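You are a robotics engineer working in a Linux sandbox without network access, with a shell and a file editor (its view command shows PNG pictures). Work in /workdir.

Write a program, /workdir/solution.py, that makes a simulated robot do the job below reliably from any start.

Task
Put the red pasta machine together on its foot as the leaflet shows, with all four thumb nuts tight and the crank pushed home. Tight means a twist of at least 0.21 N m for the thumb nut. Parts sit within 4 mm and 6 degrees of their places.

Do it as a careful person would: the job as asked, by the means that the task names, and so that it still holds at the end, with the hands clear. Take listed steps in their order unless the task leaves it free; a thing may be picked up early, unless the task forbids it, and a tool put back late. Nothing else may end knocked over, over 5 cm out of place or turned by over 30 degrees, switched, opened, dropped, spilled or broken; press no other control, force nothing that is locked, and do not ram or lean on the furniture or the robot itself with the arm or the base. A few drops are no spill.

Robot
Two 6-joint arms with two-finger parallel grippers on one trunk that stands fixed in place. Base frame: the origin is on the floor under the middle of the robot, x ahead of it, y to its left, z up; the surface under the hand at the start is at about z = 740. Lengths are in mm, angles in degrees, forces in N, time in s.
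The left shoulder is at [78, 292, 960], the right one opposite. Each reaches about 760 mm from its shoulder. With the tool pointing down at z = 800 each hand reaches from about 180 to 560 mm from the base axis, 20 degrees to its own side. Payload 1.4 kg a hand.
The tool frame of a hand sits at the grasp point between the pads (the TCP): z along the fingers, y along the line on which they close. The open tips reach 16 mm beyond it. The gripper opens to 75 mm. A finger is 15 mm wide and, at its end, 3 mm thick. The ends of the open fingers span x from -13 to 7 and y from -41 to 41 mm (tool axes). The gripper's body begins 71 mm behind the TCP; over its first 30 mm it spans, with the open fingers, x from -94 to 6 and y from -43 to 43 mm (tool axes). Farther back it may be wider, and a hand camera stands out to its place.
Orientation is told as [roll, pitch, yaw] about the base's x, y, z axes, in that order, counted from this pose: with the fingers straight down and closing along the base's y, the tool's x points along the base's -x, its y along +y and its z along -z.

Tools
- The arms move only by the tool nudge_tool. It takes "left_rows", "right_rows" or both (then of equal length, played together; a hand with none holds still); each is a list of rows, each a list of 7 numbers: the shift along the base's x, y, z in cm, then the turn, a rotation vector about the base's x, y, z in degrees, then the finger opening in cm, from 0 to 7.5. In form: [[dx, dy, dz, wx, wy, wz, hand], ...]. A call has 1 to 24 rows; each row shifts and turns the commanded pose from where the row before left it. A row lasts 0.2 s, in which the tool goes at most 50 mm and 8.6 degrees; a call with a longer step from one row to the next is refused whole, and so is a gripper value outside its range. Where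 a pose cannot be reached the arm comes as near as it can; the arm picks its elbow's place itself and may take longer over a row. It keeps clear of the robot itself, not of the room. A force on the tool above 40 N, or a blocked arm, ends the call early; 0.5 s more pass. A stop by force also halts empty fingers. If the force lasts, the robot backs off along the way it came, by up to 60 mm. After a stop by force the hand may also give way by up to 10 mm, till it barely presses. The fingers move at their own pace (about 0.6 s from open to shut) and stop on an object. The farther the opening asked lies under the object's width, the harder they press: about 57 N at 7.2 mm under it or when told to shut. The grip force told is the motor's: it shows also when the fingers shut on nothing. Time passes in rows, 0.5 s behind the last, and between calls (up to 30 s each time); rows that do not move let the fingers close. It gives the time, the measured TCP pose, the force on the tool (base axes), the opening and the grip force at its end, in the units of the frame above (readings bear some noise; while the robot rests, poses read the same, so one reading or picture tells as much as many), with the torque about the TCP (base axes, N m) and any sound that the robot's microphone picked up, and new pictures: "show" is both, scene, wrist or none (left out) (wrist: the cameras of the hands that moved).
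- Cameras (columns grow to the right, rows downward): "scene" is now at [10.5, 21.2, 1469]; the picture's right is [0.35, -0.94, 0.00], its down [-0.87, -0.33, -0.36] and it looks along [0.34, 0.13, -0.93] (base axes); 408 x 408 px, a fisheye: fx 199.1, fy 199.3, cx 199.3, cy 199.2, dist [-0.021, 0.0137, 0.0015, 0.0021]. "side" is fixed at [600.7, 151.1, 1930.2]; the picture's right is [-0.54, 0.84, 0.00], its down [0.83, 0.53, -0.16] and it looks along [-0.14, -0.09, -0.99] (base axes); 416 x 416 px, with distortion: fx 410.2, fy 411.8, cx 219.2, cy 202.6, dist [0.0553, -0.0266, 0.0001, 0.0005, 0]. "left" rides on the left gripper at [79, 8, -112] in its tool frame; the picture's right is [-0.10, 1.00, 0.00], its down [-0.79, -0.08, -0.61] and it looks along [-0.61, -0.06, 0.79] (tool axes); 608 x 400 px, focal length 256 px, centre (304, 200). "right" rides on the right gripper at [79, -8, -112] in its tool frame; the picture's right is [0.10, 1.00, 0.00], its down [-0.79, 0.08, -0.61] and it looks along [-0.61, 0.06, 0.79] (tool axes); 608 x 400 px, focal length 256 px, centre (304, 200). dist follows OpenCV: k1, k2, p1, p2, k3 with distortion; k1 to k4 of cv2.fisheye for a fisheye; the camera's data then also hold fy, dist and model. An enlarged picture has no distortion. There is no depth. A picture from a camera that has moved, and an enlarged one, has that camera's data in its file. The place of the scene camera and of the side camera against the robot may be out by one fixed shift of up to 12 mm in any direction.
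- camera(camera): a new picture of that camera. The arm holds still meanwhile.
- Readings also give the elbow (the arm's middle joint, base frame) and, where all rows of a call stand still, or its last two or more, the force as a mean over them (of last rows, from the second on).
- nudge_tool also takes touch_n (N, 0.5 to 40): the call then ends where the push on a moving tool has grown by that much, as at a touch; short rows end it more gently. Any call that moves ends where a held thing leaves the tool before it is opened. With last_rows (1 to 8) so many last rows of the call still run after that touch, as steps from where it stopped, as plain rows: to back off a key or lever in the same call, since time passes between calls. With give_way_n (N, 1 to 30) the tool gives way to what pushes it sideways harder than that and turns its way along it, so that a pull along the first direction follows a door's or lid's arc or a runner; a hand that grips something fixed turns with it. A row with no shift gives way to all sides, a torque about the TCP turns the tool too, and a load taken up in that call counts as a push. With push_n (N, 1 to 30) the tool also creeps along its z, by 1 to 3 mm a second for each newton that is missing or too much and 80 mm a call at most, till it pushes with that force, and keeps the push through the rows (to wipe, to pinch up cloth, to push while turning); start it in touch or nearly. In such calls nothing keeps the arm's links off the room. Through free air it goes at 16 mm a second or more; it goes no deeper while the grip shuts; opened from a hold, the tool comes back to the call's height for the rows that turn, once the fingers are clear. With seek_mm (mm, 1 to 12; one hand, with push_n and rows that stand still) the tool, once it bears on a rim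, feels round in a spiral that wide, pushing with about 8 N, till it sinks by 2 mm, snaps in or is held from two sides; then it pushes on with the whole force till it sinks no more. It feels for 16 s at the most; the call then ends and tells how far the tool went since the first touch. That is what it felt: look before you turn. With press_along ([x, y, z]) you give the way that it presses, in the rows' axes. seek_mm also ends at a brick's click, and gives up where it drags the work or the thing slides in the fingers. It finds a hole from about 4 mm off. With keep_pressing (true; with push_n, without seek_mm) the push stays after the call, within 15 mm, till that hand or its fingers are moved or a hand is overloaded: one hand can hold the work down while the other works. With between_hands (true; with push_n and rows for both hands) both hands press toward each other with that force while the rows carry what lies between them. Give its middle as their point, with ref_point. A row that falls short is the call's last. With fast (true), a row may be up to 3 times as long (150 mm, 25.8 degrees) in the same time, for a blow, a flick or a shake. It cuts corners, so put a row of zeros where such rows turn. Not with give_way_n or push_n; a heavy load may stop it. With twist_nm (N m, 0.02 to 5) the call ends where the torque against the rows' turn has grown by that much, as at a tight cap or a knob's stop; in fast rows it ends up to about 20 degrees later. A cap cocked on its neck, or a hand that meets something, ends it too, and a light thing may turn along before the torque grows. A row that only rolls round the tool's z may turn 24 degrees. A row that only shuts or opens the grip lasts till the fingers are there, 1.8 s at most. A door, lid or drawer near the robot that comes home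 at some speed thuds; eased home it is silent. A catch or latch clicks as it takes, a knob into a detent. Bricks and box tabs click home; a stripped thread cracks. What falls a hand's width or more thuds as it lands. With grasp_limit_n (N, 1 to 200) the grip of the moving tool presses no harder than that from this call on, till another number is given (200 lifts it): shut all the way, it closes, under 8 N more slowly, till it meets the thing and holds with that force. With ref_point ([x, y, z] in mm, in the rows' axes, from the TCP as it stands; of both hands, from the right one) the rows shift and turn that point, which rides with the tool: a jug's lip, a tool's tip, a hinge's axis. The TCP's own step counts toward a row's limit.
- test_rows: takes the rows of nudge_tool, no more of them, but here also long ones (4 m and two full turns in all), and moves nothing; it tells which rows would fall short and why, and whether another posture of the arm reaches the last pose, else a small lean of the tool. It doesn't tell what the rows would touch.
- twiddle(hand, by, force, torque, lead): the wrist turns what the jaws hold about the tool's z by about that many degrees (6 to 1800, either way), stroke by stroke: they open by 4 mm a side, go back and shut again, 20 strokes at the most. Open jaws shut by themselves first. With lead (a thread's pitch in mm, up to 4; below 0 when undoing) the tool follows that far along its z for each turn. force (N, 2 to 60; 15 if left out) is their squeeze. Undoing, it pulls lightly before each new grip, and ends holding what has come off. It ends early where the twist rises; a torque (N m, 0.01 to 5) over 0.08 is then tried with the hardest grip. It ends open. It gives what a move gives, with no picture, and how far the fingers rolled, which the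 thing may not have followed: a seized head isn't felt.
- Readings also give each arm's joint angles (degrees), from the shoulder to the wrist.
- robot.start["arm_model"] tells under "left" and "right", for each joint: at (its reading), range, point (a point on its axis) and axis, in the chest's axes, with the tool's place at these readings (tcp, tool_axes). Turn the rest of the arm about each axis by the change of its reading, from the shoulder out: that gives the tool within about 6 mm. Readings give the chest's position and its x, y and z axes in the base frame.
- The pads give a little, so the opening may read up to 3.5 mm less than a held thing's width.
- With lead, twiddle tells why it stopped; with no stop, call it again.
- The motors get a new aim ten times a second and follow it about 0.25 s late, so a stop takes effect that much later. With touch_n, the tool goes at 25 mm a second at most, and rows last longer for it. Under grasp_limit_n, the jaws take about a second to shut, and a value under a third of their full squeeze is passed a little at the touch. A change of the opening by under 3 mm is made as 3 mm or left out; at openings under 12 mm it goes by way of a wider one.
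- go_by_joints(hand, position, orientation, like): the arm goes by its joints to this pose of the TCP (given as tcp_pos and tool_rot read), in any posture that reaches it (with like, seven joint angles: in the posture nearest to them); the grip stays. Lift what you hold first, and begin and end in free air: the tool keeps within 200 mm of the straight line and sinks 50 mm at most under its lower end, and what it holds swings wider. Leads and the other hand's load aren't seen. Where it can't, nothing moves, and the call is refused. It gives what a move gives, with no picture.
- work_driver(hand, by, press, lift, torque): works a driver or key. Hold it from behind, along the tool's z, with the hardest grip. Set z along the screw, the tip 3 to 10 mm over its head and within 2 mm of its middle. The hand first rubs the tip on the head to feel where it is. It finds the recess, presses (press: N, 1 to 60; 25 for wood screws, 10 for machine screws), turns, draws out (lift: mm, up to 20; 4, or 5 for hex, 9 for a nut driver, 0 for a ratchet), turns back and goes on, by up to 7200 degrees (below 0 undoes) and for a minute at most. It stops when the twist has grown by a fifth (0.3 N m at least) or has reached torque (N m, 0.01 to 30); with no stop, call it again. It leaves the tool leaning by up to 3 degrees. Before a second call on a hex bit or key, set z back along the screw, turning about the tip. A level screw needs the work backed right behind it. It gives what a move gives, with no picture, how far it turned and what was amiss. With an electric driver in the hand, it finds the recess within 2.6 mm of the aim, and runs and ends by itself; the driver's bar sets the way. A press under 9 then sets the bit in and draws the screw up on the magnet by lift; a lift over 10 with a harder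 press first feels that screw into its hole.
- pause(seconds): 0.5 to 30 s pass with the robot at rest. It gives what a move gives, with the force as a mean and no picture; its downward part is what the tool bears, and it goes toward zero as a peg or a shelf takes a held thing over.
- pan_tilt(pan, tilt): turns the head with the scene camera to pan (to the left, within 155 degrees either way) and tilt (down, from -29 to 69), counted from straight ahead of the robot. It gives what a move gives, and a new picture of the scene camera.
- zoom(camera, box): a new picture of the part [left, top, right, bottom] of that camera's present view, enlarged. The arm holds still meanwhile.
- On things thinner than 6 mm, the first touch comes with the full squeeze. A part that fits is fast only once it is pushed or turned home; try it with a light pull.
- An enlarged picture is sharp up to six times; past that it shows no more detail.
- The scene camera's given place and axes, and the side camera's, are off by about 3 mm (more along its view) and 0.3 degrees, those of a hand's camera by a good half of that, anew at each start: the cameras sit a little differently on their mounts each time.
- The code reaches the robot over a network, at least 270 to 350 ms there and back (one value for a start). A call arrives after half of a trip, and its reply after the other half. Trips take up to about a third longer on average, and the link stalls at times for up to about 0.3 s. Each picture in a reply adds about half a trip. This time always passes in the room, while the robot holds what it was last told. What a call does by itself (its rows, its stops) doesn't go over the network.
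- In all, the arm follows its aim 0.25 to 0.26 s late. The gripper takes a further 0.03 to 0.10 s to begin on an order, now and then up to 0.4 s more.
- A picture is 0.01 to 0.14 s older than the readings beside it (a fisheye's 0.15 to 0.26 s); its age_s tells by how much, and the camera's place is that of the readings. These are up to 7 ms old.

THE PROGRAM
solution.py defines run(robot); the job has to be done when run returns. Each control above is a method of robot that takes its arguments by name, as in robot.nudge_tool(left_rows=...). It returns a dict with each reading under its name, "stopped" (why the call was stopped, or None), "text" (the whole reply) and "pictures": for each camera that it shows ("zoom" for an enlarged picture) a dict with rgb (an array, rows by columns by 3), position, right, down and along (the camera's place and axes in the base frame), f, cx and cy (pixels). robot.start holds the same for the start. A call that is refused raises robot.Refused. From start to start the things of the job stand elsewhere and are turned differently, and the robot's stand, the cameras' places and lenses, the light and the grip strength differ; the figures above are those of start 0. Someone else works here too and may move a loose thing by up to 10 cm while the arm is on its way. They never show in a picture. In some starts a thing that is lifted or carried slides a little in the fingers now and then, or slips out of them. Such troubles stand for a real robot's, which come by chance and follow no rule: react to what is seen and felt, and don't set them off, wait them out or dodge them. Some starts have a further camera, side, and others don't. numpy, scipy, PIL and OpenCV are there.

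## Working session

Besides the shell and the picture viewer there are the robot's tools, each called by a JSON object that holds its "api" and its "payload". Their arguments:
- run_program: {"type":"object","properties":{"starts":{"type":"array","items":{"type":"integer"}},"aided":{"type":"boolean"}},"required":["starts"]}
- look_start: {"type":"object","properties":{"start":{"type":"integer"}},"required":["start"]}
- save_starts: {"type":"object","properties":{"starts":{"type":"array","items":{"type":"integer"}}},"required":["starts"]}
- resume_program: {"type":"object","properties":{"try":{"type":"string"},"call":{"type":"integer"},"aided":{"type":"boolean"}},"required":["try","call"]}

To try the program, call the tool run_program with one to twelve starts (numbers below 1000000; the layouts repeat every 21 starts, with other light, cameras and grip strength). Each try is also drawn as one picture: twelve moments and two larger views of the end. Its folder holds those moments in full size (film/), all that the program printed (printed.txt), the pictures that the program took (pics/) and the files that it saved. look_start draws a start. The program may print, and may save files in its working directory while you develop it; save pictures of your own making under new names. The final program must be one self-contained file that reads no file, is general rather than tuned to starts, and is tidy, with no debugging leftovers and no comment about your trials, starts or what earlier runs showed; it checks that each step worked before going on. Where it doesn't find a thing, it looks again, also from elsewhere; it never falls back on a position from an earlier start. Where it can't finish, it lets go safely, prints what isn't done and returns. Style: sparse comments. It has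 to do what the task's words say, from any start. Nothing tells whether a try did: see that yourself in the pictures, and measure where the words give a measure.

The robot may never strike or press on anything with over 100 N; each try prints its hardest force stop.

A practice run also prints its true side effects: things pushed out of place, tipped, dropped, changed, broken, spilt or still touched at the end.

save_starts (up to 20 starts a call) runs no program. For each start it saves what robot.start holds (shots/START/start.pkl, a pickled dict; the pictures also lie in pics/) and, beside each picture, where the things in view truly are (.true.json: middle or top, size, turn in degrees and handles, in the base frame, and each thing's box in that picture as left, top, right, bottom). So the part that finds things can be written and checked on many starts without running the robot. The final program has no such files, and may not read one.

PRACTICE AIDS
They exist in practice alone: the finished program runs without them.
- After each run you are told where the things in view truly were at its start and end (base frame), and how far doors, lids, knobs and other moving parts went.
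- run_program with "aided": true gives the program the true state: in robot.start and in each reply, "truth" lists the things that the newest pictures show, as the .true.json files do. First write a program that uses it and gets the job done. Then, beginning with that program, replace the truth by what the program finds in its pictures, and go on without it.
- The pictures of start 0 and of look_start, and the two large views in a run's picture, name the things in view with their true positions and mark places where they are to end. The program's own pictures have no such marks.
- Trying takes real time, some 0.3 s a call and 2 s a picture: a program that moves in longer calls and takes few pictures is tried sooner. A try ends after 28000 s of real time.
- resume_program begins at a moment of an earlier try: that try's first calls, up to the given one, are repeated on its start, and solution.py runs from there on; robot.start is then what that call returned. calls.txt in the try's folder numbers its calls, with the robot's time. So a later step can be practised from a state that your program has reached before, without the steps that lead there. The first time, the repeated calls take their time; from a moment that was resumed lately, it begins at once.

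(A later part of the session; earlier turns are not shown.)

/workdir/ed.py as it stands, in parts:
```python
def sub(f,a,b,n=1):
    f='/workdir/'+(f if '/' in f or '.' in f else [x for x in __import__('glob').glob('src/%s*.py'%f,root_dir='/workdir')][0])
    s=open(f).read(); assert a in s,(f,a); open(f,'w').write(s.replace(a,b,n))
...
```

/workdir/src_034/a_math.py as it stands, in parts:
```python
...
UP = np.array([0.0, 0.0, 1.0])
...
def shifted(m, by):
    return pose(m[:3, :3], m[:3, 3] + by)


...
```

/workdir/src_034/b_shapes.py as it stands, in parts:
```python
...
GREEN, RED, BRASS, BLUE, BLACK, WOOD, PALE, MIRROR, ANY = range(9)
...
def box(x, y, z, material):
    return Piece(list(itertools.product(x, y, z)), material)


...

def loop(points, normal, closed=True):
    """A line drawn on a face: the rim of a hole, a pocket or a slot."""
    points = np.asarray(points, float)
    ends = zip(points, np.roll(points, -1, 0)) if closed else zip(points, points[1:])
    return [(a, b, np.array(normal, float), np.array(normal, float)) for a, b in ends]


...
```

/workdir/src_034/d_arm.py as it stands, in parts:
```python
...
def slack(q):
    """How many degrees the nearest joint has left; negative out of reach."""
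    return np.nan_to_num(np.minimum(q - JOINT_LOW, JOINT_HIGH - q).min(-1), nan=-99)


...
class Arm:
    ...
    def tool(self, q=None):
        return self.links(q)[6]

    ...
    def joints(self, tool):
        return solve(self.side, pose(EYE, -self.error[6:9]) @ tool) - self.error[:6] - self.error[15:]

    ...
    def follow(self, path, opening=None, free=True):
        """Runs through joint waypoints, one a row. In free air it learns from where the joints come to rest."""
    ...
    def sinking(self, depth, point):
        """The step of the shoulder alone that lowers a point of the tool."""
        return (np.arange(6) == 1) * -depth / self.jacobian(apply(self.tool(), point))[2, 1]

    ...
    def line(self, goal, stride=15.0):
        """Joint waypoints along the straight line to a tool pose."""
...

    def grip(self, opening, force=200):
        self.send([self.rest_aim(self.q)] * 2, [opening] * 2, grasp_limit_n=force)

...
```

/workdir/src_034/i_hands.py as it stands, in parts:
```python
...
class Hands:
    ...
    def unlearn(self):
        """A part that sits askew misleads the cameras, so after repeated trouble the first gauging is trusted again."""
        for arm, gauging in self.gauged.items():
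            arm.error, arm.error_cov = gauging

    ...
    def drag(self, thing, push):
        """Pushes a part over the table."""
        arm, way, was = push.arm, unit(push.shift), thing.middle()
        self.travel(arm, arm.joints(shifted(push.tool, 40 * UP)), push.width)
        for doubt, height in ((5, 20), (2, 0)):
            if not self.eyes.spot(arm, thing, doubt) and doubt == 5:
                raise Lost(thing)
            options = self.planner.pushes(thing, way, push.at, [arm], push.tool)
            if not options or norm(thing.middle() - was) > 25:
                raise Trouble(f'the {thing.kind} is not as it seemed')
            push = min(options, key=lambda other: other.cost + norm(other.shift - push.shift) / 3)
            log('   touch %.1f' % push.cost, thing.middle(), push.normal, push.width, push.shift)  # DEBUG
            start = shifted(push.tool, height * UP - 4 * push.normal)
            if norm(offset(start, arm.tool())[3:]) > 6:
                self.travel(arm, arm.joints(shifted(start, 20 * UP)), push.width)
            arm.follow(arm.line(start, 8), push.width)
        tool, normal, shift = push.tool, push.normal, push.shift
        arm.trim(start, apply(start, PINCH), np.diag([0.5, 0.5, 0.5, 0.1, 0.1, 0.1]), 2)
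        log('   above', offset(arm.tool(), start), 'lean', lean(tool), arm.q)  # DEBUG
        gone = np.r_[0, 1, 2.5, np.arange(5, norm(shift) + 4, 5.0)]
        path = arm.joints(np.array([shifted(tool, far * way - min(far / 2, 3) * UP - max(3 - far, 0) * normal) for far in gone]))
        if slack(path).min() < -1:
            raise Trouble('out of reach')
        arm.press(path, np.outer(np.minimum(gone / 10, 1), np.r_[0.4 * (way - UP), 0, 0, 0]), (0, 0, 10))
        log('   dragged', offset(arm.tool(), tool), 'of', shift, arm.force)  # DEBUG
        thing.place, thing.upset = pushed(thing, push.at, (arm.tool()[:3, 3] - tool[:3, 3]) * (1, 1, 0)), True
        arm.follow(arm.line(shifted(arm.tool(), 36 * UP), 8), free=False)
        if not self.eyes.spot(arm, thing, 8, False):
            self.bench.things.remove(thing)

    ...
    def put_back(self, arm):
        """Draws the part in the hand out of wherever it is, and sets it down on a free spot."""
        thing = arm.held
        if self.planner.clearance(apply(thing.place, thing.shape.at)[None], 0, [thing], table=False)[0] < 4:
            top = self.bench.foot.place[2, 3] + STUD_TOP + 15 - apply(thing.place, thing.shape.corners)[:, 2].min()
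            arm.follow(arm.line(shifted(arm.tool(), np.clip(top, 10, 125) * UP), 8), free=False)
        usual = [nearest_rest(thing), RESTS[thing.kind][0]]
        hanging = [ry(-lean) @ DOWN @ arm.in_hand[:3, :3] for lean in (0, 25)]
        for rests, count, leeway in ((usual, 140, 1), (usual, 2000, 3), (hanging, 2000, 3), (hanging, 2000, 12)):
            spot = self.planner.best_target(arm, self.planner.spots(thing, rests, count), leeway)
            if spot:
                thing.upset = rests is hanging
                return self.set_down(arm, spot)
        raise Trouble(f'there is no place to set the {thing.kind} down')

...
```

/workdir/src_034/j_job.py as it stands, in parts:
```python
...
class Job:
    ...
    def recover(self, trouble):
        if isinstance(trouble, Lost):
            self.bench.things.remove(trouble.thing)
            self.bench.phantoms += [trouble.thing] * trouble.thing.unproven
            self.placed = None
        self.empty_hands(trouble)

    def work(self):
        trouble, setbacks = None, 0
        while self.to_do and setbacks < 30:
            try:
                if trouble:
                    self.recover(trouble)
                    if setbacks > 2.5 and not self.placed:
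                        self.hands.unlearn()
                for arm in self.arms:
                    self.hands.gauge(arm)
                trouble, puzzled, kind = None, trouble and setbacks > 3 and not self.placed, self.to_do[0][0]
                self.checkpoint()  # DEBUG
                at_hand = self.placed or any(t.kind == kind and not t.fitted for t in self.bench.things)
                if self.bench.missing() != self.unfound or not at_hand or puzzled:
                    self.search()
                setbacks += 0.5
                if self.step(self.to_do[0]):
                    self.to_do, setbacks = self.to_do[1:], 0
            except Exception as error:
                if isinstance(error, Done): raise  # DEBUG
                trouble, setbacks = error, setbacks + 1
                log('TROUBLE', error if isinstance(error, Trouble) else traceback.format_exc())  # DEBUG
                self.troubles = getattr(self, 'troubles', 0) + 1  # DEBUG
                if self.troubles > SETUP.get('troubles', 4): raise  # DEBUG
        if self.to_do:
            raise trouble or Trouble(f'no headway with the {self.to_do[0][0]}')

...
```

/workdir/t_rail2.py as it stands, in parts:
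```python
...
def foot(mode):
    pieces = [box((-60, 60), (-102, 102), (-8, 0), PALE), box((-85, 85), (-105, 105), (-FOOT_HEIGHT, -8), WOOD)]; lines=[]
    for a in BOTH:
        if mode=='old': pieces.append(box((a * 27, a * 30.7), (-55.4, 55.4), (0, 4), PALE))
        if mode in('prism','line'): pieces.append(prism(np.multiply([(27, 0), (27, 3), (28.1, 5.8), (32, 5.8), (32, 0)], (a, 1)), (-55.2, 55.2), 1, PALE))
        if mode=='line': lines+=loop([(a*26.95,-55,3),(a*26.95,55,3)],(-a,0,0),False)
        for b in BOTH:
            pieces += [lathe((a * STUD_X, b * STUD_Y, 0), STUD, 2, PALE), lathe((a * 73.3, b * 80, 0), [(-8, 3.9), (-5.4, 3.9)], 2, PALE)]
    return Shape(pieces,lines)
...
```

```bash
cd /workdir; export OMP_NUM_THREADS=1 OPENBLAS_NUM_THREADS=1; cat > e1.py <<'E'
from ed import *
sub('b_','''def loop(points, normal, closed=True):''','''def faint(piece):
    """A piece whose edges show too poorly to go by."""
    piece.edges = []
    return piece


def loop(points, normal, closed=True):''')
sub('c_','pieces.append(box((a * 27, a * 30.7), (-55.4, 55.4), (0, 4), PALE))','pieces.append(faint(box((a * 27, a * 30.7), (-55.4, 55.4), (0, 4), PALE)))')
sub('d_','''    def grip(self, opening, force=200):''','''    def rise(self, height):
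        """Lifts the tool straight up as far as it reaches, and by the shoulder from there."""
        heights = np.linspace(0, height, int(height / 8) + 2)
        path = self.joints(np.array([shifted(self.tool(), z * UP) for z in heights[1:]]))
        count = int(np.cumprod(slack(path) > min(slack(self.q), 0) - 0.5).sum())
        path = [self.q, *path[:count]]
        path += [path[-1] + self.sinking(heights[count] - z, np.zeros(3)) for z in heights[count + 1:]]
        self.follow(path[1:], free=False)

    def grip(self, opening, force=200):''')
sub('i_','arm.follow(arm.line(shifted(arm.tool(), np.clip(top, 10, 125) * UP), 8), free=False)','arm.rise(np.clip(top, 10, 125))')
sub('i_','arm.follow(arm.line(shifted(arm.tool(), 36 * UP), 8), free=False)','arm.rise(36)')
sub('j_','''                    self.recover(trouble)
                    if setbacks > 2.5 and not self.placed:
                        self.hands.unlearn()
''','''                    if setbacks > 2.5 and not self.placed:
                        self.hands.unlearn()
                    self.recover(trouble)
''')
E
python e1.py; ls sv | head -5; ls sv | wc -l; ls *.py | tr '\n' ' '; sed -n '/def survey/,/def missing/p' src/f_bench.py
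```

```text
0
0.pk
0.world
1
1.pk
63
b1.py base0.py base1.py bundle.py clean.py dev.py dev0.py e.py e1.py e2.py e3.py e4.py e7.py e9.py ed.py err1.py err2.py err3.py err3f.py err4.py fit0.py fit1.py fit2.py fit3.py fit4.py fm.py fr1.py fr2.py fr3.py g1.py g2.py kin.py kin0.py lib.py models0.py mont.py solution.py st.py t.py t_82.py t_ab.py t_anchor.py t_back.py t_behind.py t_bias.py t_body.py t_cal.py t_dirs.py t_drag.py t_elb.py t_end.py t_end2.py t_f18.py t_far.py t_fetch.py t_first.py t_flat.py t_fr.py t_gaze.py t_graze.py t_ho.py t_l10.py t_l2.py t_l3.py t_l4.py t_l8.py t_l8b.py t_load.py t_low.py t_map.py t_mock.py t_mv.py t_nut.py t_nut2.py t_peck.py t_plan.py t_rail.py t_rail2.py t_reach.py t_seat.py t_slide.py t_spot.py t_survey.py t_time.py t_top.py t_tr.py t_unp.py t_x.py t_yoke.py truth.py x1.py x2.py x3.py x4.py     def survey(self, view):
        """Reads the first picture of the whole table. The foot's known height sets the camera right."""
        self.find_table(view.classify())
        self.prepare(view, [])
        self.find_fixture(view, 'foot', self.table[0][:3, 3], 300, np.arange(-30, 31, 3))
        if 'foot' not in self.fixtures:
            raise Trouble('the foot is not in sight')
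        level = pose(rz(yaw_of(self.foot.place)), (*self.foot.place[:2, 3], TABLE_Z + FOOT_HEIGHT))
        view.place, self.foot.place = level @ inv(self.foot.place) @ view.place, level
        self.find_table(view)
        for kind, yaws in (('leaflet', np.arange(-20, 21, 2)), ('rack', np.arange(-45, 46, 3))):
            view.hide(self.bodies())
            self.find_fixture(view, kind, self.table[0][:3, 3] + (200 * (kind == 'leaflet'), 0, 0), 450, yaws)
        self.discover(view)

    def tell_frames_apart(self, view, frames, screens):
        """The side frames differ only in their boss, which may face away; evidence for kind and side adds up."""
        self.prepare(view, [*self.bodies(frames), *screens])
        for frame in frames:
            others = [*self.bodies([frame]), *screens]
            seen = [self.settle(view, kind, frame.place @ pose(rz(a)), others, 2) for kind in FRAMES for a in (0, 180)]
            log('     frames', [(round(s.score), round(s.outline), round(yaw_of(s.place))) for s in seen])  # DEBUG
            if any(s.good for s in seen):
                frame.evidence += np.reshape([s.worth for s in seen], (2, 2)) * view.scale(frame.middle())
        both = [t for t in self.things if t.kind in FRAMES]
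        orders = [kinds for kinds in itertools.permutations((0, 1), len(both))
                  if all(FRAMES[k] == t.kind for k, t in zip(kinds, both) if t.fitted)]
        for k, frame in zip(max(orders, key=lambda kinds: sum(t.evidence[k].max() for k, t in zip(kinds, both))), both):
            flip = not frame.fitted and frame.evidence[k, 1] > frame.evidence[k, 0]
            frame.become(FRAMES[k], frame.place @ pose(rz(180 * flip)))
            frame.evidence = np.roll(frame.evidence, int(flip), 1)
```

```bash
cd /workdir; export OMP_NUM_THREADS=1 OPENBLAS_NUM_THREADS=1; cat t_survey.py | head -30; sed -n '/def find_fixture/,/def survey/p' src/f_bench.py
```

```text
from lib import *
log=lambda *a:0
import lib;lib.log=log
ims=[]
for s in [int(a) for a in sys.argv[1:]] or range(21):
    p,P=pickle.load(open(f'sv/{s}.pk','rb'));t0=time.time();v=View(p,P);b=Bench();b.survey(v);dt=time.time()-t0
    T=true_things(s);bad=[];E=[]
    for t in T:
        c=[x for x in b.things if x.kind==t.kind]
        if not c: bad.append((t.kind,'missing'));continue
        x=min(c,key=lambda x:norm(x.middle()-t.middle()));E.append((t,x))
    m=np.median([x.middle()-t.middle() for t,x in E],0)
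    for t,x in E:
        d=x.middle()-t.middle()-m;per=PERIOD.get(t.kind,360);a=(np.degrees(np.arctan2(*x.place[1::-1,1])-np.arctan2(*t.place[1::-1,1]))+per/2)%per-per/2
        if norm(d)>6 or abs(a)>6 and t.kind!='nut': bad.append((t.kind,d.round(),round(a)))
    print(s,'%.1fs'%dt,b.foot.place[:2,3],round(yaw_of(b.foot.place),1),len(b.fixtures),b.missing(),bad,'minq',min((round(float(x.sighting.quality+x.sighting.agreement),2),x.kind) for x in b.things),flush=True)
    pickle.dump(([(t.kind,t.place) for t in b.things],{k:t.place for k,t in b.fixtures.items()},b.table,b.walls),open(f'sv/{s}.world','wb'))
    im=draw(v,b.bodies());h,w=im.shape[:2];ims.append(im[60:720,w//2-790:w//2+790])
mont(ims[:2],'v/a.png',1)
    def find_fixture(self, view, kind, near, reach, yaws):
        shape = SHAPES[kind]
        for _ in range(2):
            places = [self.rested(shape, rz(yaw), near) for yaw in yaws]
            (_, agreement, _, shift), place = max(zip(view.match(shape, places, reach), places), key=lambda r: r[0][0])
            place, reach = self.slid(view, shape, place, shift), 30
            near = apply(place, shape.middle)
        free = 10 if kind == 'foot' else 0.5
        fit = view.fit([(shape, place)], spread(EYE, 10, 10, free, 0.3, 0.3, 4), self.bodies(), reaches=(14, 9, 6, 4, 4))
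        if agreement > 0.2 and fit.quality > 0.35:
            self.fixtures[kind] = Thing(kind, fit.motion @ place)

    def find_table(self, view):
        green = cv2.morphologyEx(np.uint8(view.like[GREEN] > 0.6), cv2.MORPH_OPEN, np.ones((9, 9), np.uint8))
        _, labels, stats, _ = cv2.connectedComponentsWithStats(green)
        y, x = np.nonzero(labels == 1 + np.argmax(stats[1:, cv2.CC_STAT_AREA]))
        points = view.ground(np.c_[x, y][::7])
        centre, _, yaw = cv2.minAreaRect(np.float32(points[:, :2]))
        place = pose(rz((yaw + 45) % 90 - 45), (*centre, TABLE_Z))
        half = np.abs(apply(inv(place), points))[:, :2].max(0)
        self.table = place, half
        self.walls = [(place[:3, i], place[:3, i] @ place[:3, 3] + half[i]) for i in (0, 1)]

    def survey(self, view):
```

```bash
cd /workdir; export OMP_NUM_THREADS=1 OPENBLAS_NUM_THREADS=1; sed -e 's/^    pickle.dump.*/    F=pickle.load(open(f"sv\/{s}.world","rb"))[1]["foot"]; print("     vs old",offset(b.foot.place,F),"shift",m)/' -e '/^    im=draw/d' -e '/^mont/d' t_survey.py > t_sv2.py; (python t_sv2.py 0 3 6 9 12 > o1.txt 2>&1 &); python t_sv2.py 1 5 10 15 19 2>&1 | grep -v frames | cut -c1-200; sleep 3; grep -v frames o1.txt | cut -c1-200; cat final.sh
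```

```text
Traceback (most recent call last):
  File "/workdir/t_sv2.py", line 16, in <module>
    print(s,'%.1fs'%dt,b.foot.place[:2,3],round(yaw_of(b.foot.place),1),len(b.fixtures),b.missing(),bad,'minq',min((round(float(x.sighting.quality+x.sighting.agreement),2),x.kind) for x in b.things),f
                                                                                                               ~~~^^^^^^^^^^^^^^^^^^^^^^^^^^^^^^^^^^^^^^^^^^^^^^^^^^^^^^^^^^^^^^^^^^^^^^^^^^^^^^^^^^^^
  File "/workdir/t_sv2.py", line 16, in <genexpr>
    print(s,'%.1fs'%dt,b.foot.place[:2,3],round(yaw_of(b.foot.place),1),len(b.fixtures),b.missing(),bad,'minq',min((round(float(x.sighting.quality+x.sighting.agreement),2),x.kind) for x in b.things),f
                                                                                                                                ^^^^^^^^^^
AttributeError: 'Thing' object has no attribute 'sighting'
Traceback (most recent call last):
  File "/workdir/t_sv2.py", line 16, in <module>
    print(s,'%.1fs'%dt,b.foot.place[:2,3],round(yaw_of(b.foot.place),1),len(b.fixtures),b.missing(),bad,'minq',min((round(float(x.sighting.quality+x.sighting.agreement),2),x.kind) for x in b.things),f
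                                                                                                               ~~~^^^^^^^^^^^^^^^^^^^^^^^^^^^^^^^^^^^^^^^^^^^^^^^^^^^^^^^^^^^^^^^^^^^^^^^^^^^^^^^^^^^^
  File "/workdir/t_sv2.py", line 16, in <genexpr>
    print(s,'%.1fs'%dt,b.foot.place[:2,3],round(yaw_of(b.foot.place),1),len(b.fixtures),b.missing(),bad,'minq',min((round(float(x.sighting.quality+x.sighting.agreement),2),x.kind) for x in b.things),f
                                                                                                                                ^^^^^^^^^^
AttributeError: 'Thing' object has no attribute 'sighting'
#!/bin/bash
cd /workdir; cat src/*.py | grep -v '# DEBUG$' > ${1:-clean.py}; python -m pyflakes ${1:-clean.py}; grep -nE 'DEBUG|\blog\(|\.note\(|note_look|note_sighting|overlay|SETUP|checkpoint|open\(|true_of|traceback' ${1:-clean.py}; wc ${1:-clean.py}; awk 'length>140' ${1:-clean.py} | wc -l
```

```bash
cd /workdir; ./final.sh clean.py; cat > chk.py <<'E'
import ast,sys,re,collections
src=open(sys.argv[1]).read(); t=ast.parse(src)
for f in ast.walk(t):
    if isinstance(f,ast.FunctionDef):
        st={n.id for n in ast.walk(f) if isinstance(n,ast.Name) and isinstance(n.ctx,ast.Store)}|{a.arg for a in f.args.args}
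        ld={n.id for n in ast.walk(f) if isinstance(n,ast.Name) and isinstance(n.ctx,ast.Load)}
        u=st-ld-{'_','self'}
        if u: print('unused in',f.name,u)
words=collections.Counter(re.findall(r'\w+',src))
for n in ast.walk(t):
    if isinstance(n,(ast.FunctionDef,ast.ClassDef)) and words[n.name]<2 and n.name!='run': print('uncalled',n.name)
for n in t.body:
    if isinstance(n,ast.Assign):
        for m in ast.walk(n.targets[0]):
            if isinstance(m,ast.Name) and words[m.id]<2: print('unused const',m.id)
    if isinstance(n,(ast.Import,ast.ImportFrom)):
        for a in n.names:
            if words[(a.asname or a.name)]<2: print('unused import',a.name)
stores={n.attr for n in ast.walk(t) if isinstance(n,ast.Attribute) and isinstance(n.ctx,ast.Store)}
loads={n.attr for n in ast.walk(t) if isinstance(n,ast.Attribute) and isinstance(n.ctx,ast.Load)}
print('attrs never read',stores-loads)
import builtins
glob={n.id for n in ast.walk(t) if isinstance(n,ast.Name) and isinstance(n.ctx,ast.Store)}|{n.name for n in ast.walk(t) if isinstance(n,(ast.FunctionDef,ast.ClassDef))}|{a.arg for n in ast.walk(t) if isinstance(n,ast.arguments) for a in n.args+[n.kwarg,n.vararg] if a}|{(a.asname or a.name) for n in ast.walk(t) if isinstance(n,(ast.Import,ast.ImportFrom)) for a in n.names}|{n.name for n in ast.walk(t) if isinstance(n,ast.ExceptHandler)}
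print('undefined',{n.id for n in ast.walk(t) if isinstance(n,ast.Name)}-glob-set(dir(builtins)))
for i,l in enumerate(src.split('\n')):
    if len(l)>132: print(i+1,len(l),l.strip()[:70])
print('triple blanks',src.count('\n\n\n\n'))
E
python chk.py clean.py; sed -n 1,30p clean.py
```

```text
677:# Per material: log(R/G), log(B/G) and log brightness against the table's, each with its spread.
852:        logs = np.log(cv2.GaussianBlur(self.rgb.astype(np.float32), (0, 0), 0.8) + 4)
  2789  19327 153930 clean.py
3
attrs never read {'agreement'}
undefined set()
492 134 gain = self.error_cov @ slope.T @ np.linalg.solve(information @ slope 
828 134 lengths = np.concatenate([rows[:, 12] * (self.scale(centre) / view.sca
1033 133 places = [nudged(starts[-1], np.r_[0, 0, 0, yaw * UP], middle) for yaw
1034 135 (*_, shift), best = max(zip(view.match(thing.shape, places, reach * do
1279 133 angles = np.array([(a, b) for a in (0, -15, 15, -29, 29, -42, 42) for 
1286 139 spans = np.where((gaps.min(1) > -0.3) & ((extra == 44) | (spans == sel
1302 145 rows.append((tool, self.tools[i], self.costs[i] + 8 - abs(tips[i, 1]) 
1499 135 room = leeway + np.min([self.arm_clearance(arm, q.reshape(-1, 6)[i], [
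1560 133 costs = self.drops(arm, thing, grasps.tools[among], grasps.widths[amon
1744 133 GATES = {'dial frame': ({STUD_TOP: (1, 1)}, (1.2, 1.2, 1, 2, 2, 1.5)),
1954 143 rating += sum(view.classify().colour_fit((thing.shape, place), screens
1976 140 down = unit(np.cross(across, place[:3, np.argmax((thing.shape.high - t
1980 145 twists = [np.r_[s * (a * np.cross(down, across) + b * down), 0, 0, 0] 
2044 133 fits = [view.fit([(nut.shape, seat)], spread(EYE, 0.5, 0.5, 4, 0.7, 0.
triple blanks 1
"""Puts the red pasta machine together as the leaflet shows (mm, degrees, N)."""
import collections
import copy
import itertools

import cv2
import numpy as np
from scipy.sparse.csgraph import dijkstra
from scipy.spatial import ConvexHull
from scipy.spatial.distance import cdist
from scipy.spatial.transform import Rotation

cv2.setNumThreads(1)
norm = np.linalg.norm
EYE = np.eye(3)
UP = np.array([0.0, 0.0, 1.0])
TABLE_Z = 740.0


# ---------------------------------------------------------------- poses

def rot(vector):
    return cv2.Rodrigues(np.radians(np.asarray(vector, float)))[0]


def rotvec(matrix):
    return np.degrees(Rotation.from_matrix(matrix[:3, :3]).as_rotvec())


def rx(a):
python3.13: No module named pyflakes
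```

```bash
cd /workdir; export OMP_NUM_THREADS=1 OPENBLAS_NUM_THREADS=1; sed -i "s/,'minq',min((round(float(x.sighting.quality+x.sighting.agreement),2),x.kind) for x in b.things)//" t_sv2.py; (python t_sv2.py 0 3 6 9 12 > o1.txt 2>&1 &); python t_sv2.py 1 5 10 15 19 2>&1 | grep -v frames | cut -c1-200; sleep 3; grep -v frames o1.txt | cut -c1-200; sed -n 215,309p src/h_eyes.py
```

```text
1 4.2s [519.24   1.84] -0.4 3 [] []
     vs old [-0.58  0.    0.    0.    0.    0.  ] shift [ 6.3   2.73 -0.01]
5 4.5s [509.9   -0.56] -0.0 3 [] []
     vs old [-0.46  0.02  0.    0.    0.    0.01] shift [-3.34  0.36 -0.  ]
10 4.3s [512.38 -45.62] 0.1 3 [] []
     vs old [-0.45  0.06  0.    0.    0.    0.02] shift [-1.32  4.67 -0.  ]
15 4.1s [521.51  -3.01] -0.1 3 [] []
     vs old [-0.25  0.01  0.    0.    0.    0.01] shift [ 8.06 -2.27 -0.01]
19 3.9s [ 508.68 -106.64] -0.1 3 [] []
     vs old [-0.35  0.07  0.    0.    0.   -0.04] shift [-4.75 -6.48  0.  ]
0 4.6s [518.49  97.36] -0.0 3 [] []
     vs old [-0.66 -0.08  0.    0.    0.   -0.02] shift [ 4.95 -2.23  0.  ]
3 4.4s [512.43  -4.24] -0.1 3 [] [('scraper', array([8., 2., 1.]), 0)]
     vs old [-0.42  0.    0.    0.    0.    0.03] shift [-0.95 -3.51 -0.  ]
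6 4.6s [507.41 -43.68] -0.2 3 [] []
     vs old [-0.4   0.09  0.    0.    0.    0.02] shift [-6.08  6.68  0.  ]
9 4.1s [ 514.42 -102.55] 0.2 3 [] []
     vs old [-0.64  0.09  0.    0.    0.   -0.02] shift [ 0.66 -2.54 -0.  ]
12 3.7s [523.01  47.68] -0.1 3 [] []
     vs old [-0.69 -0.05  0.    0.    0.   -0.01] shift [ 9.21 -1.56 -0.  ]
        if fit.quality > least:
            thing.place = place
        return fit.quality > least

    def find_fallen(self, arm, thing, place):
        """Looks for a part that has left the hand over the machine; tells whether it lies there."""
        for fall in (3, 15, 30, 50, 75):
            thing.place = shifted(place, -fall * UP)
            if self.bench.in_machine(thing) and self.fix(arm, thing, 0.6):
                return True
        return False

    def check_seat(self, arm, thing, seat):
        """Looks at a part that has been let go; tells whether it sits as it should."""
        thing.place, thing.fitted = seat, False
        if not self.fix(arm, thing):
            raise Lost(thing)
        if misfit(thing, seat) < 1:
            thing.place, thing.fitted = seat, True
        return thing.fitted

    def gauge_stud(self, arm, seat):
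        """A nut's seat, set right by the tip of its stud, which has play in the yoke."""
        view = self.look(arm, apply(seat, SHAPES['nut'].corners), 32)
        self.anchor(arm, view)
        fit = view.fit([(SHAPES['stud'], seat)], spread(EYE, 0.8, 0.8, 0.12, 0.01, 0.01, 0.01),
                       self.machine()[1:] + self.loose(arm), reaches=(12, 8, 5, 4))
        self.note(view, 'stud', fit, [(SHAPES['stud'], seat)], self.machine()[1:] + self.loose(arm))  # DEBUG
        return shifted(seat, fit.twist[:3] * (fit.quality > 0.6))

    def gauge_nut(self, arm, nut, seat):
        """Measures how high a nut stands on its stud; tells whether it is seen there."""
        view = self.look(arm, apply(nut.place, nut.shape.corners), 60)
        self.anchor(arm, view, nut)
        screens = self.bench.bodies([nut]) + arm.gripper()
        fits = [view.fit([(nut.shape, seat)], spread(EYE, 0.5, 0.5, 4, 0.7, 0.7, 10), screens, shifted(np.eye(4), z * UP), (7, 5, 4))
                for z in (0, 2, 4, 6)]
        fit = max(fits, key=lambda f: f.quality)
        self.note(view, 'nut', fit, [(nut.shape, seat)], screens)  # DEBUG
        if fit.quality > 0.55:
            nut.place = shifted(seat, np.clip(0.3 * (nut.place - seat)[2, 3] + 0.7 * fit.twist[2], 0, 8) * UP)
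        return fit.quality > 0.55

    def gauge_crank(self, arm, crank, seat):
        """Measures how far the crank stands out and how it hangs."""
        view = self.look(arm, apply(seat, crank.shape.corners), 40)
        self.anchor(arm, view, crank)
        views, screens = [view, self.glance(crank.middle())], self.bench.bodies([crank]) + arm.gripper()
        starts = [seat @ pose(rx(3) @ ry(a), (0, -out, 0.8)) for a in range(-24, 25, 6) for out in (2.5, 6, 10)]
        doubt = spread(seat, 2, 2.5, 0.6, 1.5, 4, 1)
        _, fit, place = max((self.weigh(views, crank, start, doubt, screens) for start in starts), key=lambda r: r[0])
        self.note(view, 'crank', Fit(place @ inv(seat), crank.middle(), 0, fit.quality, fit.count), [(crank.shape, seat)], screens)  # DEBUG
        overlay(views[1], 'headcrank', [([(crank.shape, place)], (255, 255, 0))], screens)  # DEBUG
        if fit.quality < 0.5:
            raise Lost(crank)
        crank.place = place
        log('   crank', offset(inv(seat) @ crank.place, np.eye(4)), true_of('crank', crank.middle()))  # DEBUG
        return offset(inv(seat) @ crank.place, np.eye(4))

    def find_missing(self, view, screens, sway=0.0):
        for fallen in (False, True):
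            if self.bench.missing():
                found = self.bench.discover(view, screens, sway, fallen)
                for thing in found:
                    thing.upset = thing.unproven = True
                log('   found', [(t.kind, t.middle(), t.place[2, :3]) for t in found], 'missing', self.bench.missing())  # DEBUG
        overlay(view, 'review', [(self.bench.bodies(), (255, 255, 0))], screens)  # DEBUG

    def review(self, view):
        """Forgets the loose parts that a picture doesn't show where they were."""
        bench = self.bench
        for thing in [t for t in bench.things if not t.fitted and not bench.in_machine(t)]:
            others = bench.bodies([thing])
            if view.inside(view.pixels(thing.middle()), 20):
                bench.prepare(view, others)
                seen = bench.settle(view, thing.kind, thing.place, others, 3)
                if seen.shown > 0.5 and not seen.good:
                    log('   forgot', thing.kind, thing.middle(), seen.agreement, seen.quality)  # DEBUG
                    bench.things.remove(thing)

    def look_round(self, arm):
        """Looks for the missing parts through a hand's camera, enlarging its picture piece by piece."""
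        self.anchor(arm, self.look(arm))
        for corner in itertools.product((0, 0.275, 0.55), (0, 0.3)):
            box = np.r_[corner, np.add(corner, 0.45)] * np.tile(arm.lens.size, 2)
            view = View(self.robot.zoom(camera=arm.name, box=box.tolist())['pictures']['zoom'], arm.camera())
            self.find_missing(view, arm.gripper(), 4)

    def look_over(self):
        view = self.overview()
        fit = view.fit(self.machine(), spread(EYE, 10, 10, 10, 0.4, 0.4, 0.4), reaches=(6, 4, 4),
                       start=inv(self.head_shift))
        view.place = inv(fit.motion) @ view.place
        self.review(view)
        self.find_missing(view, [])
```

```bash
cd /workdir; sed -n 1,205p src/f_bench.py | grep -v '# DEBUG$'; sed -n 160,235p runs/034_start80/log.txt | cut -c1-190
```

```text
# ---------------------------------------------------------------- what stands on the table

FRAMES = ('dial frame', 'crank frame')
PARTS = {'dial frame': 1, 'crank frame': 1, 'chute': 1, 'scraper': 2, 'bearing': 4, 'roller': 2, 'yoke': 2, 'nut': 4,
         'hopper': 1, 'crank': 1}
MAIN_MATERIAL = {'dial frame': RED, 'crank frame': RED, 'yoke': RED, 'bearing': BRASS, 'scraper': BLUE, 'crank': WOOD,
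                 'chute': PALE, 'hopper': PALE, 'roller': PALE, 'nut': BLACK}
# After how many degrees about the upright a part looks the same again.
PERIOD = {'scraper': 180, 'bearing': 180, 'roller': 180, 'yoke': 180, 'hopper': 180, 'nut': 30}
# The ways a part can lie, the usual one first.
FRAME_RESTS = [EYE, rx(90), rx(-70), rx(180), ry(90)]
RESTS = {'dial frame': FRAME_RESTS, 'crank frame': FRAME_RESTS, 'chute': [EYE, ry(90), ry(206)],
         'scraper': [EYE, ry(90), ry(180)], 'bearing': [EYE, rx(90), ry(90), rx(180)], 'roller': [EYE],
         'yoke': [EYE, rx(90), rx(168)], 'nut': [EYE, rx(180), rx(90)], 'hopper': [EYE, rx(180), ry(70)],
         'crank': [ry(-90), ry(90)]}


def nearest_rest(thing):
    return max(RESTS[thing.kind], key=lambda rest: rest[2] @ thing.place[2, :3])


def levelled(thing):
    """The turn of a part that lies flat about as this one does."""
    rest = nearest_rest(thing)
    return rz(yaw_of(thing.place[:3, :3] @ rest.T)) @ rest


class Sighting:
    def __init__(self, view, kind, place, fit):
        area, agreement, self.shown, _ = view.match(SHAPES[kind], [place], 0)[0]
        self.kind, self.place, self.fit, self.quality, self.agreement = kind, place, fit, fit.quality, agreement
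        self.score, self.outline = area * fit.quality, fit.count * (fit.quality - 0.55) / view.scale(fit.centre)
        self.worth, self.sharp = self.score + 6 * self.outline, fit.quality > 0.62 and self.outline > 8 and agreement > -0.4
        self.good = agreement > 0.2 and fit.quality > 0.52 and agreement + fit.quality > 0.95 and self.shown > 0.12


class Bench:
    """The table, the walls beside it and the things on it."""

    def __init__(self):
        self.things, self.phantoms, self.fixtures, self.walls, self.table = [], [], {}, [], None

    @property
    def foot(self):
        return self.fixtures['foot']

    def bodies(self, but=()):
        return [t.body() for t in [*self.fixtures.values(), *self.things] if t not in but]

    def missing(self):
        kinds = [t.kind for t in self.things]
        short = [kind for kind, count in PARTS.items() if kinds.count(kind) < count]
        return list(dict.fromkeys([*FRAMES, *short])) if set(short) & set(FRAMES) else short

    def on_table(self, points, margin=0.0):
        place, half = self.table
        return (np.abs(apply(inv(place), points)[..., :2]) < half - margin).all(-1)

    def floor(self, points):
        """The height of what a thing would rest on, under each point."""
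        if 'rack' not in self.fixtures:
            return np.full(points.shape[:-1], TABLE_Z)
        board = SHAPES['rack'].pieces[0].high
        return TABLE_Z + board[2] * (np.abs(apply(inv(self.fixtures['rack'].place), points)) < board)[..., :2].all(-1)

    def rested(self, shape, turn, at, rock=False):
        """The pose of a shape that rests with its middle above a point; with rock, it tips along its length."""
        places = []
        for tip in np.arange(-14, 15, 1.0) if rock else [0]:
            tipped = rot(unit(np.cross(UP, turn[:, 1])) * tip) @ turn
            place = pose(tipped, np.r_[at[:2], 0] - tipped @ shape.middle)
            points = apply(place, shape.at if rock else shape.corners)
            lift = np.max((self.floor(points) if rock else TABLE_Z) - points[:, 2])
            places.append((lift, shifted(place, lift * UP)))
        return min(places, key=lambda p: p[0])[1]

    def near_rack(self, shape, place):
        return self.floor(apply(place, shape.at[::4])).max() > TABLE_Z

    def slid(self, view, shape, place, shift, rise=0.001):
        """The place moved so that it shifts by so many pixels: over the table, and by the share rise up or down."""
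        middle = apply(place, shape.middle)
        ray = view.rays(view.pixels(middle) + shift)
        weighted = ray / (1, 1, rise ** 2)
        return shifted(place, view.eye + ray * (weighted @ (middle - view.eye)) / (weighted @ ray) - middle)

    def sight(self, view, kind, place, screens, sway=0.0):
        """Settles a guess at a part on the picture's edges and rates it; sway is the camera's doubt in height."""
        shape = SHAPES[kind]
        middle = apply(place, shape.middle)
        raised = shifted(place, view.ground(view.pixels(middle), middle[2] + 8) - middle)
        loose = kind in ('scraper', 'roller') and self.near_rack(shape, raised)
        place = raised if loose else place
        first, tilt = int(np.clip(4 * view.scale(place[:3, 3]), 6, 14)), 0.3 + sway / 2
        for _ in range(1 + loose):
            if loose:
                level = rot(np.cross(UP, place[:3, 1]) * np.degrees(place[2, 1])) @ place[:3, :3]
                pixel = view.pixels(apply(place, shape.middle))
                for _ in range(2):
                    place = self.rested(shape, level, view.ground(pixel, apply(place, shape.middle)[2]), True)
            doubt = spread(rz(yaw_of(place)), 6, 6, 0.3 + sway * (1 + loose), tilt + 3 * loose,
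                           tilt + 10 * loose * (kind == 'scraper'), 8)
            fit = view.fit([(shape, place)], doubt, screens, reaches=(first, first * 2 // 3, 4))
            place = fit.motion @ place
        return Sighting(view, kind, place, fit)

    def settle(self, view, kind, place, screens, doubt):
        """The same for a part whose place is known within some mm."""
        first = int(np.clip(1.5 * doubt * view.scale(place[:3, 3]), 6, 16))
        tilt = 0.3 * doubt + 4 * (kind == 'scraper')
        covariance = spread(rz(yaw_of(place)), doubt, doubt, 0.5 * doubt, 0.3 * doubt, tilt, doubt)
        fit = view.fit([(SHAPES[kind], place)], covariance, screens, reaches=(first, first * 2 // 3, 5, 4))
        return Sighting(view, kind, fit.motion @ place, fit)

    def refind(self, view, thing, screens, doubt):
        """The best sighting of a part that lies within some mm of where it was, and at about the same height."""
        starts, height = [thing.place], thing.middle()[2]
        for reach, step in ((4.5, 0), (2, 1), (1.5, 0.6), (1, 0.3))[:4 if doubt > 3 else 2]:
            middle = apply(starts[-1], thing.shape.middle)
            places = [nudged(starts[-1], np.r_[0, 0, 0, yaw * UP], middle) for yaw in np.unique(np.array([-1, 0, 1]) * step * doubt)]
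            (*_, shift), best = max(zip(view.match(thing.shape, places, reach * doubt), places), key=lambda r: r[0][0] * (1 + r[0][1]))
            starts.append(self.slid(view, thing.shape, best, shift, 0.25))
        ray = unit(apply(starts[-1], thing.shape.middle) - view.eye)
        starts += [shifted(starts[-1], s * 0.8 * doubt * ray / max(-ray[2], 0.4)) for s in BOTH]
        return max((self.settle(view, thing.kind, start, screens, doubt) for start in starts),
                   key=lambda s: s.worth - 0.06 * abs(s.worth) * ((apply(s.place, thing.shape.middle)[2] - height) / doubt) ** 2)

    def in_machine(self, thing):
        return thing.middle()[2] > TABLE_Z + 35 and (np.abs(apply(inv(self.foot.place), thing.middle())[:2]) < (88, 108)).all()

    def search(self, view, kind, turns, pixel, reach, screens, sway=0.0, tries=3):
        """The best sightings of a part in one of these turns, near a pixel."""
        shape = SHAPES[kind]
        height = apply(self.rested(shape, turns[0], UP), shape.middle)[2]
        places = [self.rested(shape, turn, view.ground(pixel, height)) for turn in turns]
        ranked = sorted(zip(view.match(shape, places, reach), places), key=lambda r: -r[0][0])
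        chosen = []
        for (area, agreement, _, shift), place in ranked:
            if len(chosen) < tries and area > 0.6 * ranked[0][0][0] and agreement > 0.15 and all(
                    norm(offset(place, other)[3:]) > 20 for other, _ in chosen):
                chosen.append((place, self.slid(view, shape, place, shift)))
        return [self.sight(view, kind, place, screens, sway) for _, place in chosen]

    def turns(self, kind, rest):
        step = min(30.0, 420 / SHAPES[kind].radius)
        period = PERIOD.get(kind, 360) if rest[2, 2] ** 2 > 0.99 else 360
        return [rz(yaw) @ rest for yaw in np.linspace(0, period, int(period / step), endpoint=False)]

    def prepare(self, view, screens):
        """Sets a picture up for finding parts: only the table counts, and not what is known on it."""
        view.classify()
        y, x = np.mgrid[:view.size[1]:4, :view.size[0]:4]
        within = self.on_table(view.ground(np.dstack([x, y]), TABLE_Z + 4), 2)
        within = cv2.resize(np.uint8(within), tuple(view.size), interpolation=cv2.INTER_NEAREST)
        view.hidden |= (within == 0) & (view.like[RED] < 0) & (view.like[BLUE] < 0)
        view.hide([body for body in screens if body[0] is not SHAPES['rack']])
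        if 'rack' in self.fixtures:
            board = np.zeros_like(view.hidden)
            view.paint(board, self.fixtures['rack'].body(), 1)
            view.like[WOOD][cv2.dilate(board, np.ones((5, 5), np.uint8)) > 0] = 0

    def discover(self, view, screens=(), sway=0.0, fallen=False):
        """Adds the missing parts that a picture shows; with fallen, also those that lie in another way."""
        screens = list(screens)
        self.prepare(view, self.bodies() + screens)
        found = []
        for material in dict.fromkeys(MAIN_MATERIAL.values()):
            spent = np.zeros_like(view.hidden)
            for _ in range(14):
                kinds = [k for k in self.missing() if MAIN_MATERIAL[k] == material]
                mask = np.uint8((view.like[material] > 0.2) & (view.hidden + spent == 0))
                count, labels, stats, centres = cv2.connectedComponentsWithStats(
                    cv2.morphologyEx(mask, cv2.MORPH_OPEN, np.ones((3, 3), np.uint8)))
                if count < 2 or not kinds:
                    break
                blob = 1 + np.argmax(stats[1:, cv2.CC_STAT_AREA])
                if stats[blob, cv2.CC_STAT_AREA] < 40 * view.scale(view.ground(centres[blob])) ** 2:
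                    break
                sightings = [s for kind in kinds for rest in RESTS[kind][:None if fallen else 1]
                             for s in self.search(view, kind, self.turns(kind, rest), centres[blob],
                                                  0.7 * SHAPES[kind].radius + 5, self.bodies() + screens, sway)]
                least = (0.55 if material == BLACK else 0.3) * bool(fallen or sway)
                sightings = [s for s in sightings if s.good and s.shown > least and self.room_for(s)]
                if sightings:
                    best = max(sightings, key=lambda s: s.score)
                    found.append(Thing(best.kind, best.place))
                    self.things.append(found[-1])
                    view.hide([found[-1].body()])
                    view.hidden |= cv2.dilate(view.hidden, np.ones((7, 7), np.uint8)) & (labels == blob)
                else:
                    spent[labels == blob] = 1
        if any(t.kind in FRAMES for t in found):
            self.tell_frames_apart(view, [t for t in found if t.kind in FRAMES], screens)
        return found

    def room_for(self, sighting):
        points = apply(sighting.place, SHAPES[sighting.kind].at[::3])
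        others = [body for body in self.bodies() if body[0] is not SHAPES['rack']]
        if any(t.kind == sighting.kind and norm(t.middle() - sighting.fit.centre) < 12 for t in self.phantoms):
            return False
        return self.on_table(points.mean(0)) and all(np.mean(s.distance(apply(inv(p), points)) < -2) < 0.2 for s, p in others)

 141   289    sink 0 at [ 1.64  0.17 49.87 -1.96 -0.62  0.29] stop 52.0 [-1.5  0.9 -1.2]
 142   293    sink 0 at [-2.83  2.86 13.75  0.96  0.65  0.01] stop 21.9 [-3.8  1.9 -2.6]
 143   296    sink 0 at [-1.94  1.39 -2.14  0.42  0.28  0.04] stop -2.5 [-5.1  2.6 -2.1]
 145   302      anchor [-1.14  1.5  -0.76 -0.35  0.02  0.16] q 0.70 n 3070
 145   302      load [ 0.33  0.34 -0.38 -0.74  0.24  0.14] q 0.89 n 194
 145   302    ended at [ 1.   -1.51 -1.72 -0.21  0.03  0.02] aside -0.0
 148   306      anchor [-0.01  1.79  0.99 -0.03  0.86  1.1 ] q 0.28 n 3258
 149   306      glance [ 1.44 -0.26 -2.74  0.02 -0.38  0.24] q 0.79 n 4389
 149   306      fix [-3.22 -2.36  6.43  5.2  -3.24  3.08] q 0.57 n 1938
 149   306 TROUBLE the chute does not sit right
 149   306 CHECKPOINT 17
 149   306 == chute left from [515.37   1.84 812.18] to [518.59   4.2  794.  ] cost 8.0 final 1 rough 0 gap 9 lean 22 27 slant [0. 0. 0.] pinch [ 0.  0. 11.] [1. 0. 0.]
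 149   306       cpu 1.6
 150   310    reset moved [ 0.01  1.97 -0.2   1.34  0.06  0.07]
 151   312   travel left 4 rows; miss [ 0.11  1.02 -0.1   0.56 -0.16  0.02] [-4.04  0.85 -8.95] bias [ 0.01 -0.27  0.63 -0.27  0.19  0.02]
 152   312      anchor [-17.71   7.92 -19.36   2.17   2.48   0.92] q 0.63 n 2967
 152   312       cpu 2.4
 153   312      glance [ 0.19  0.03 -0.21  0.06  0.03  0.05] q 0.77 n 4254
 153   312      fix [ 1.26  0.23 -1.9  -1.27  1.13 -0.68] q 0.68 n 1219
 155   318      anchor [-0.03 -1.34 -2.18 -0.18 -0.95 -0.79] q 0.31 n 3901
 156   318      glance [-0.02  0.02  0.06 -0.02  0.04  0.01] q 0.77 n 4185
 156   318      fix [-27.8    2.15  12.92  -2.01 -11.69   0.58] q 0.62 n 1495
 157   322      pulse [ 4.99 -1.66  0.    5.85  9.05  0.6 ] got [ 5.47 -1.33 -0.03  5.29  8.95  0.39]
 158   324      pulse [ 0.   -0.5   0.    0.    1.14  3.11] got [ 0.11 -0.3   0.03  0.03  1.01  2.92]
 158   324    at 14 miss in tool [-3.25  1.88  3.98  9.51 12.69 -2.32]
 160   329      pulse [ 0.   -0.41  0.   -1.05  0.44  0.24] got [ 0.1  -0.27  0.27 -0.41  0.2   0.58]
 161   331      pulse [ 0.   -0.25  0.   -0.96  0.52 -0.27] got [ 0.18 -0.05  0.25 -0.3   0.11  0.  ]
 161   331    at 0 miss in tool [ 1.71 -6.78  2.1   0.35  0.46 -0.18]
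 162   332    width 59.3 of 52
 164   336 TROUBLE missed the chute
 164   336 CHECKPOINT 17
 164   336 == chute right from [488.84   4.22 823.21] to [518.59   4.2  794.  ] cost 6.9 final 1 rough 0 gap 9 lean 31 27 slant [0. 0. 0.] pinch [0.  0.  9.5] [-1. -0. -0.]
 165   341   travel left 18 rows; miss [ 0.15 -0.09 -0.08  0.19  0.28 -0.02] [-0.74  0.23  0.53] bias [-0.   -0.24  0.25 -0.25  0.01  0.  ]
 166   346   travel right 19 rows; miss [ 0.07 -0.51  0.28 -0.67  0.03  0.06] [1.31 1.52 3.64] bias [-0.02 -0.28 -0.2   0.1   0.13 -0.02]
 167   346      anchor [-1.87  2.98  1.98  0.38  0.15  0.21] q 0.65 n 3575
 168   346      glance [-0.61 -0.25  0.56 -0.02 -0.04  0.01] q 0.71 n 3474
 168   346      fix [17.49  1.08 11.39 -1.04 -0.19 -0.26] q 0.62 n 1215
 170   351      anchor [ 0.68 -1.33  0.41 -0.25  0.09 -0.11] q 0.72 n 3161
 171   351      glance [ 0.43  0.15 -0.34 -0.02  0.19 -0.  ] q 0.67 n 3893
 171   351      fix [  0.31   2.63  -3.13   6.51 -12.69  -0.77] q 0.62 n 1277
 171   351       cpu 1.5
 172   356      pulse [ 1.64  0.    2.68 -5.89  4.63  0.55] got [ 1.51 -0.59  1.69 -4.49  3.97  0.6 ]
 173   357      pulse [ 0.43  0.    3.12 -4.15  1.66  0.31] got [ 0.39 -1.01  2.23 -2.77  1.32  0.48]
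 173   357    at 14 miss in tool [-8.51 -9.55 -1.34 -7.03  6.73  1.89]
 175   361      pulse [0.   2.88 0.   0.   0.   0.17] got [-0.12  2.28 -0.02 -1.68  0.27  0.02]
 176   363      pulse [ 0.    0.67  0.    1.59 -0.71  0.  ] got [-0.17  0.07 -0.02 -0.02 -0.08 -0.03]
 176   363    at 0 miss in tool [ -3.46 -11.44  -3.67   2.    -0.81  -0.26]
 177   364    dipped from 9.80921497345264 to [ 9.38  1.    6.26  1.17 -1.98 -0.54]
 178   366    dipped from 6.488380689832638 to [ 8.83 -0.13 -3.45  0.69 -1.4  -0.54]
 179   367    width 0.0 of 52
 181   371 TROUBLE missed the chute
 181   371 CHECKPOINT 17
 182   372    reset moved [-0.05  0.03  0.03 -0.08 -0.   -0.02]
 183   378   travel right 19 rows; miss [ 0.6   0.58 -0.13 -0.03  0.31  0.29] [ 1.54  1.   -0.96] bias [-0.16 -0.13 -0.15  0.02  0.04 -0.13]
 184   381   travel left 10 rows; miss [-0.02  0.    0.66  0.09 -0.4   0.1 ] [ 0.19 -1.13 -5.56] bias [ 0.   -0.24  0.09 -0.28  0.11  0.  ]
 185   385   travel right 10 rows; miss [-0.4   0.01 -0.09  0.59 -0.53 -0.12] [-1.1  -0.94 -1.71] bias [-0.06 -0.14 -0.13 -0.13  0.17 -0.11]
 194   386    forgot scraper [ 372.51 -510.13  747.73] 0.11463994702857559 0.6898399866085415
 194   386    found [('scraper', array([ 363.65, -499.05,  747.49]), array([-0.,  0.,  1.]))] missing []
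 194   386 == chute right from [506.64   7.93 831.47] to [518.59   4.2  794.  ] cost 8.2 final 1 rough 0 gap 9 lean 36 18 slant [0. 0. 0.] pinch [  0. -20.   8.] [-1. -0. -0.]
 194   386       cpu 1.8
 195   397   travel right 18 rows; miss [-0.06  0.03  1.02 -0.64  0.17 -0.07] [-2.27 -2.9  -4.93] bias [-0.05 -0.15 -0.39  0.03  0.13 -0.09]
 196   397      anchor [-1.08  1.27  2.86  0.13 -0.03 -0.05] q 0.78 n 3719
 197   397      glance [-0.39  0.03  0.39  0.18 -0.15  0.08] q 0.76 n 2909
 197   397      fix [-6.57  2.9   4.97  8.75 10.42 10.15] q 0.56 n 989
 199   402      anchor [-0.39  1.51  0.07 -0.12 -0.04  0.11] q 0.78 n 3574
 200   402      glance [ 0.27 -0.15 -0.2  -0.16 -0.17 -0.01] q 0.75 n 3401
 200   402      fix [-32.17  -8.73 -12.49  -8.26 -13.6  -10.55] q 0.70 n 1210
 200   402       cpu 1.7
 201   407      pulse [ 8.73 -3.95  6.17  0.   22.44  6.31] got [ 8.93 -4.09  6.27  0.64 22.05  5.99]
 202   408      pulse [ 1.46  0.98  0.   -2.08  3.86  4.79] got [ 1.47  1.28 -0.08 -1.69  3.83  4.61]
 202   408    at 14 miss in tool [-2.28 -1.55  3.4  -7.92  8.74  1.45]
 203   411    at 0 miss in tool [ 0.63  0.37  0.21 -0.15  0.19 -0.02]
 204   413    width 0.0 of 52
 206   416 TROUBLE missed the chute
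 206   416 CHECKPOINT 17
 207   422   travel right 18 rows; miss [-0.04 -0.02  0.15 -0.08  0.01 -0.39] [ 0.02 -0.58 -0.7 ] bias [-0.04 -0.17 -0.31  0.03 -0.01  0.05]
```

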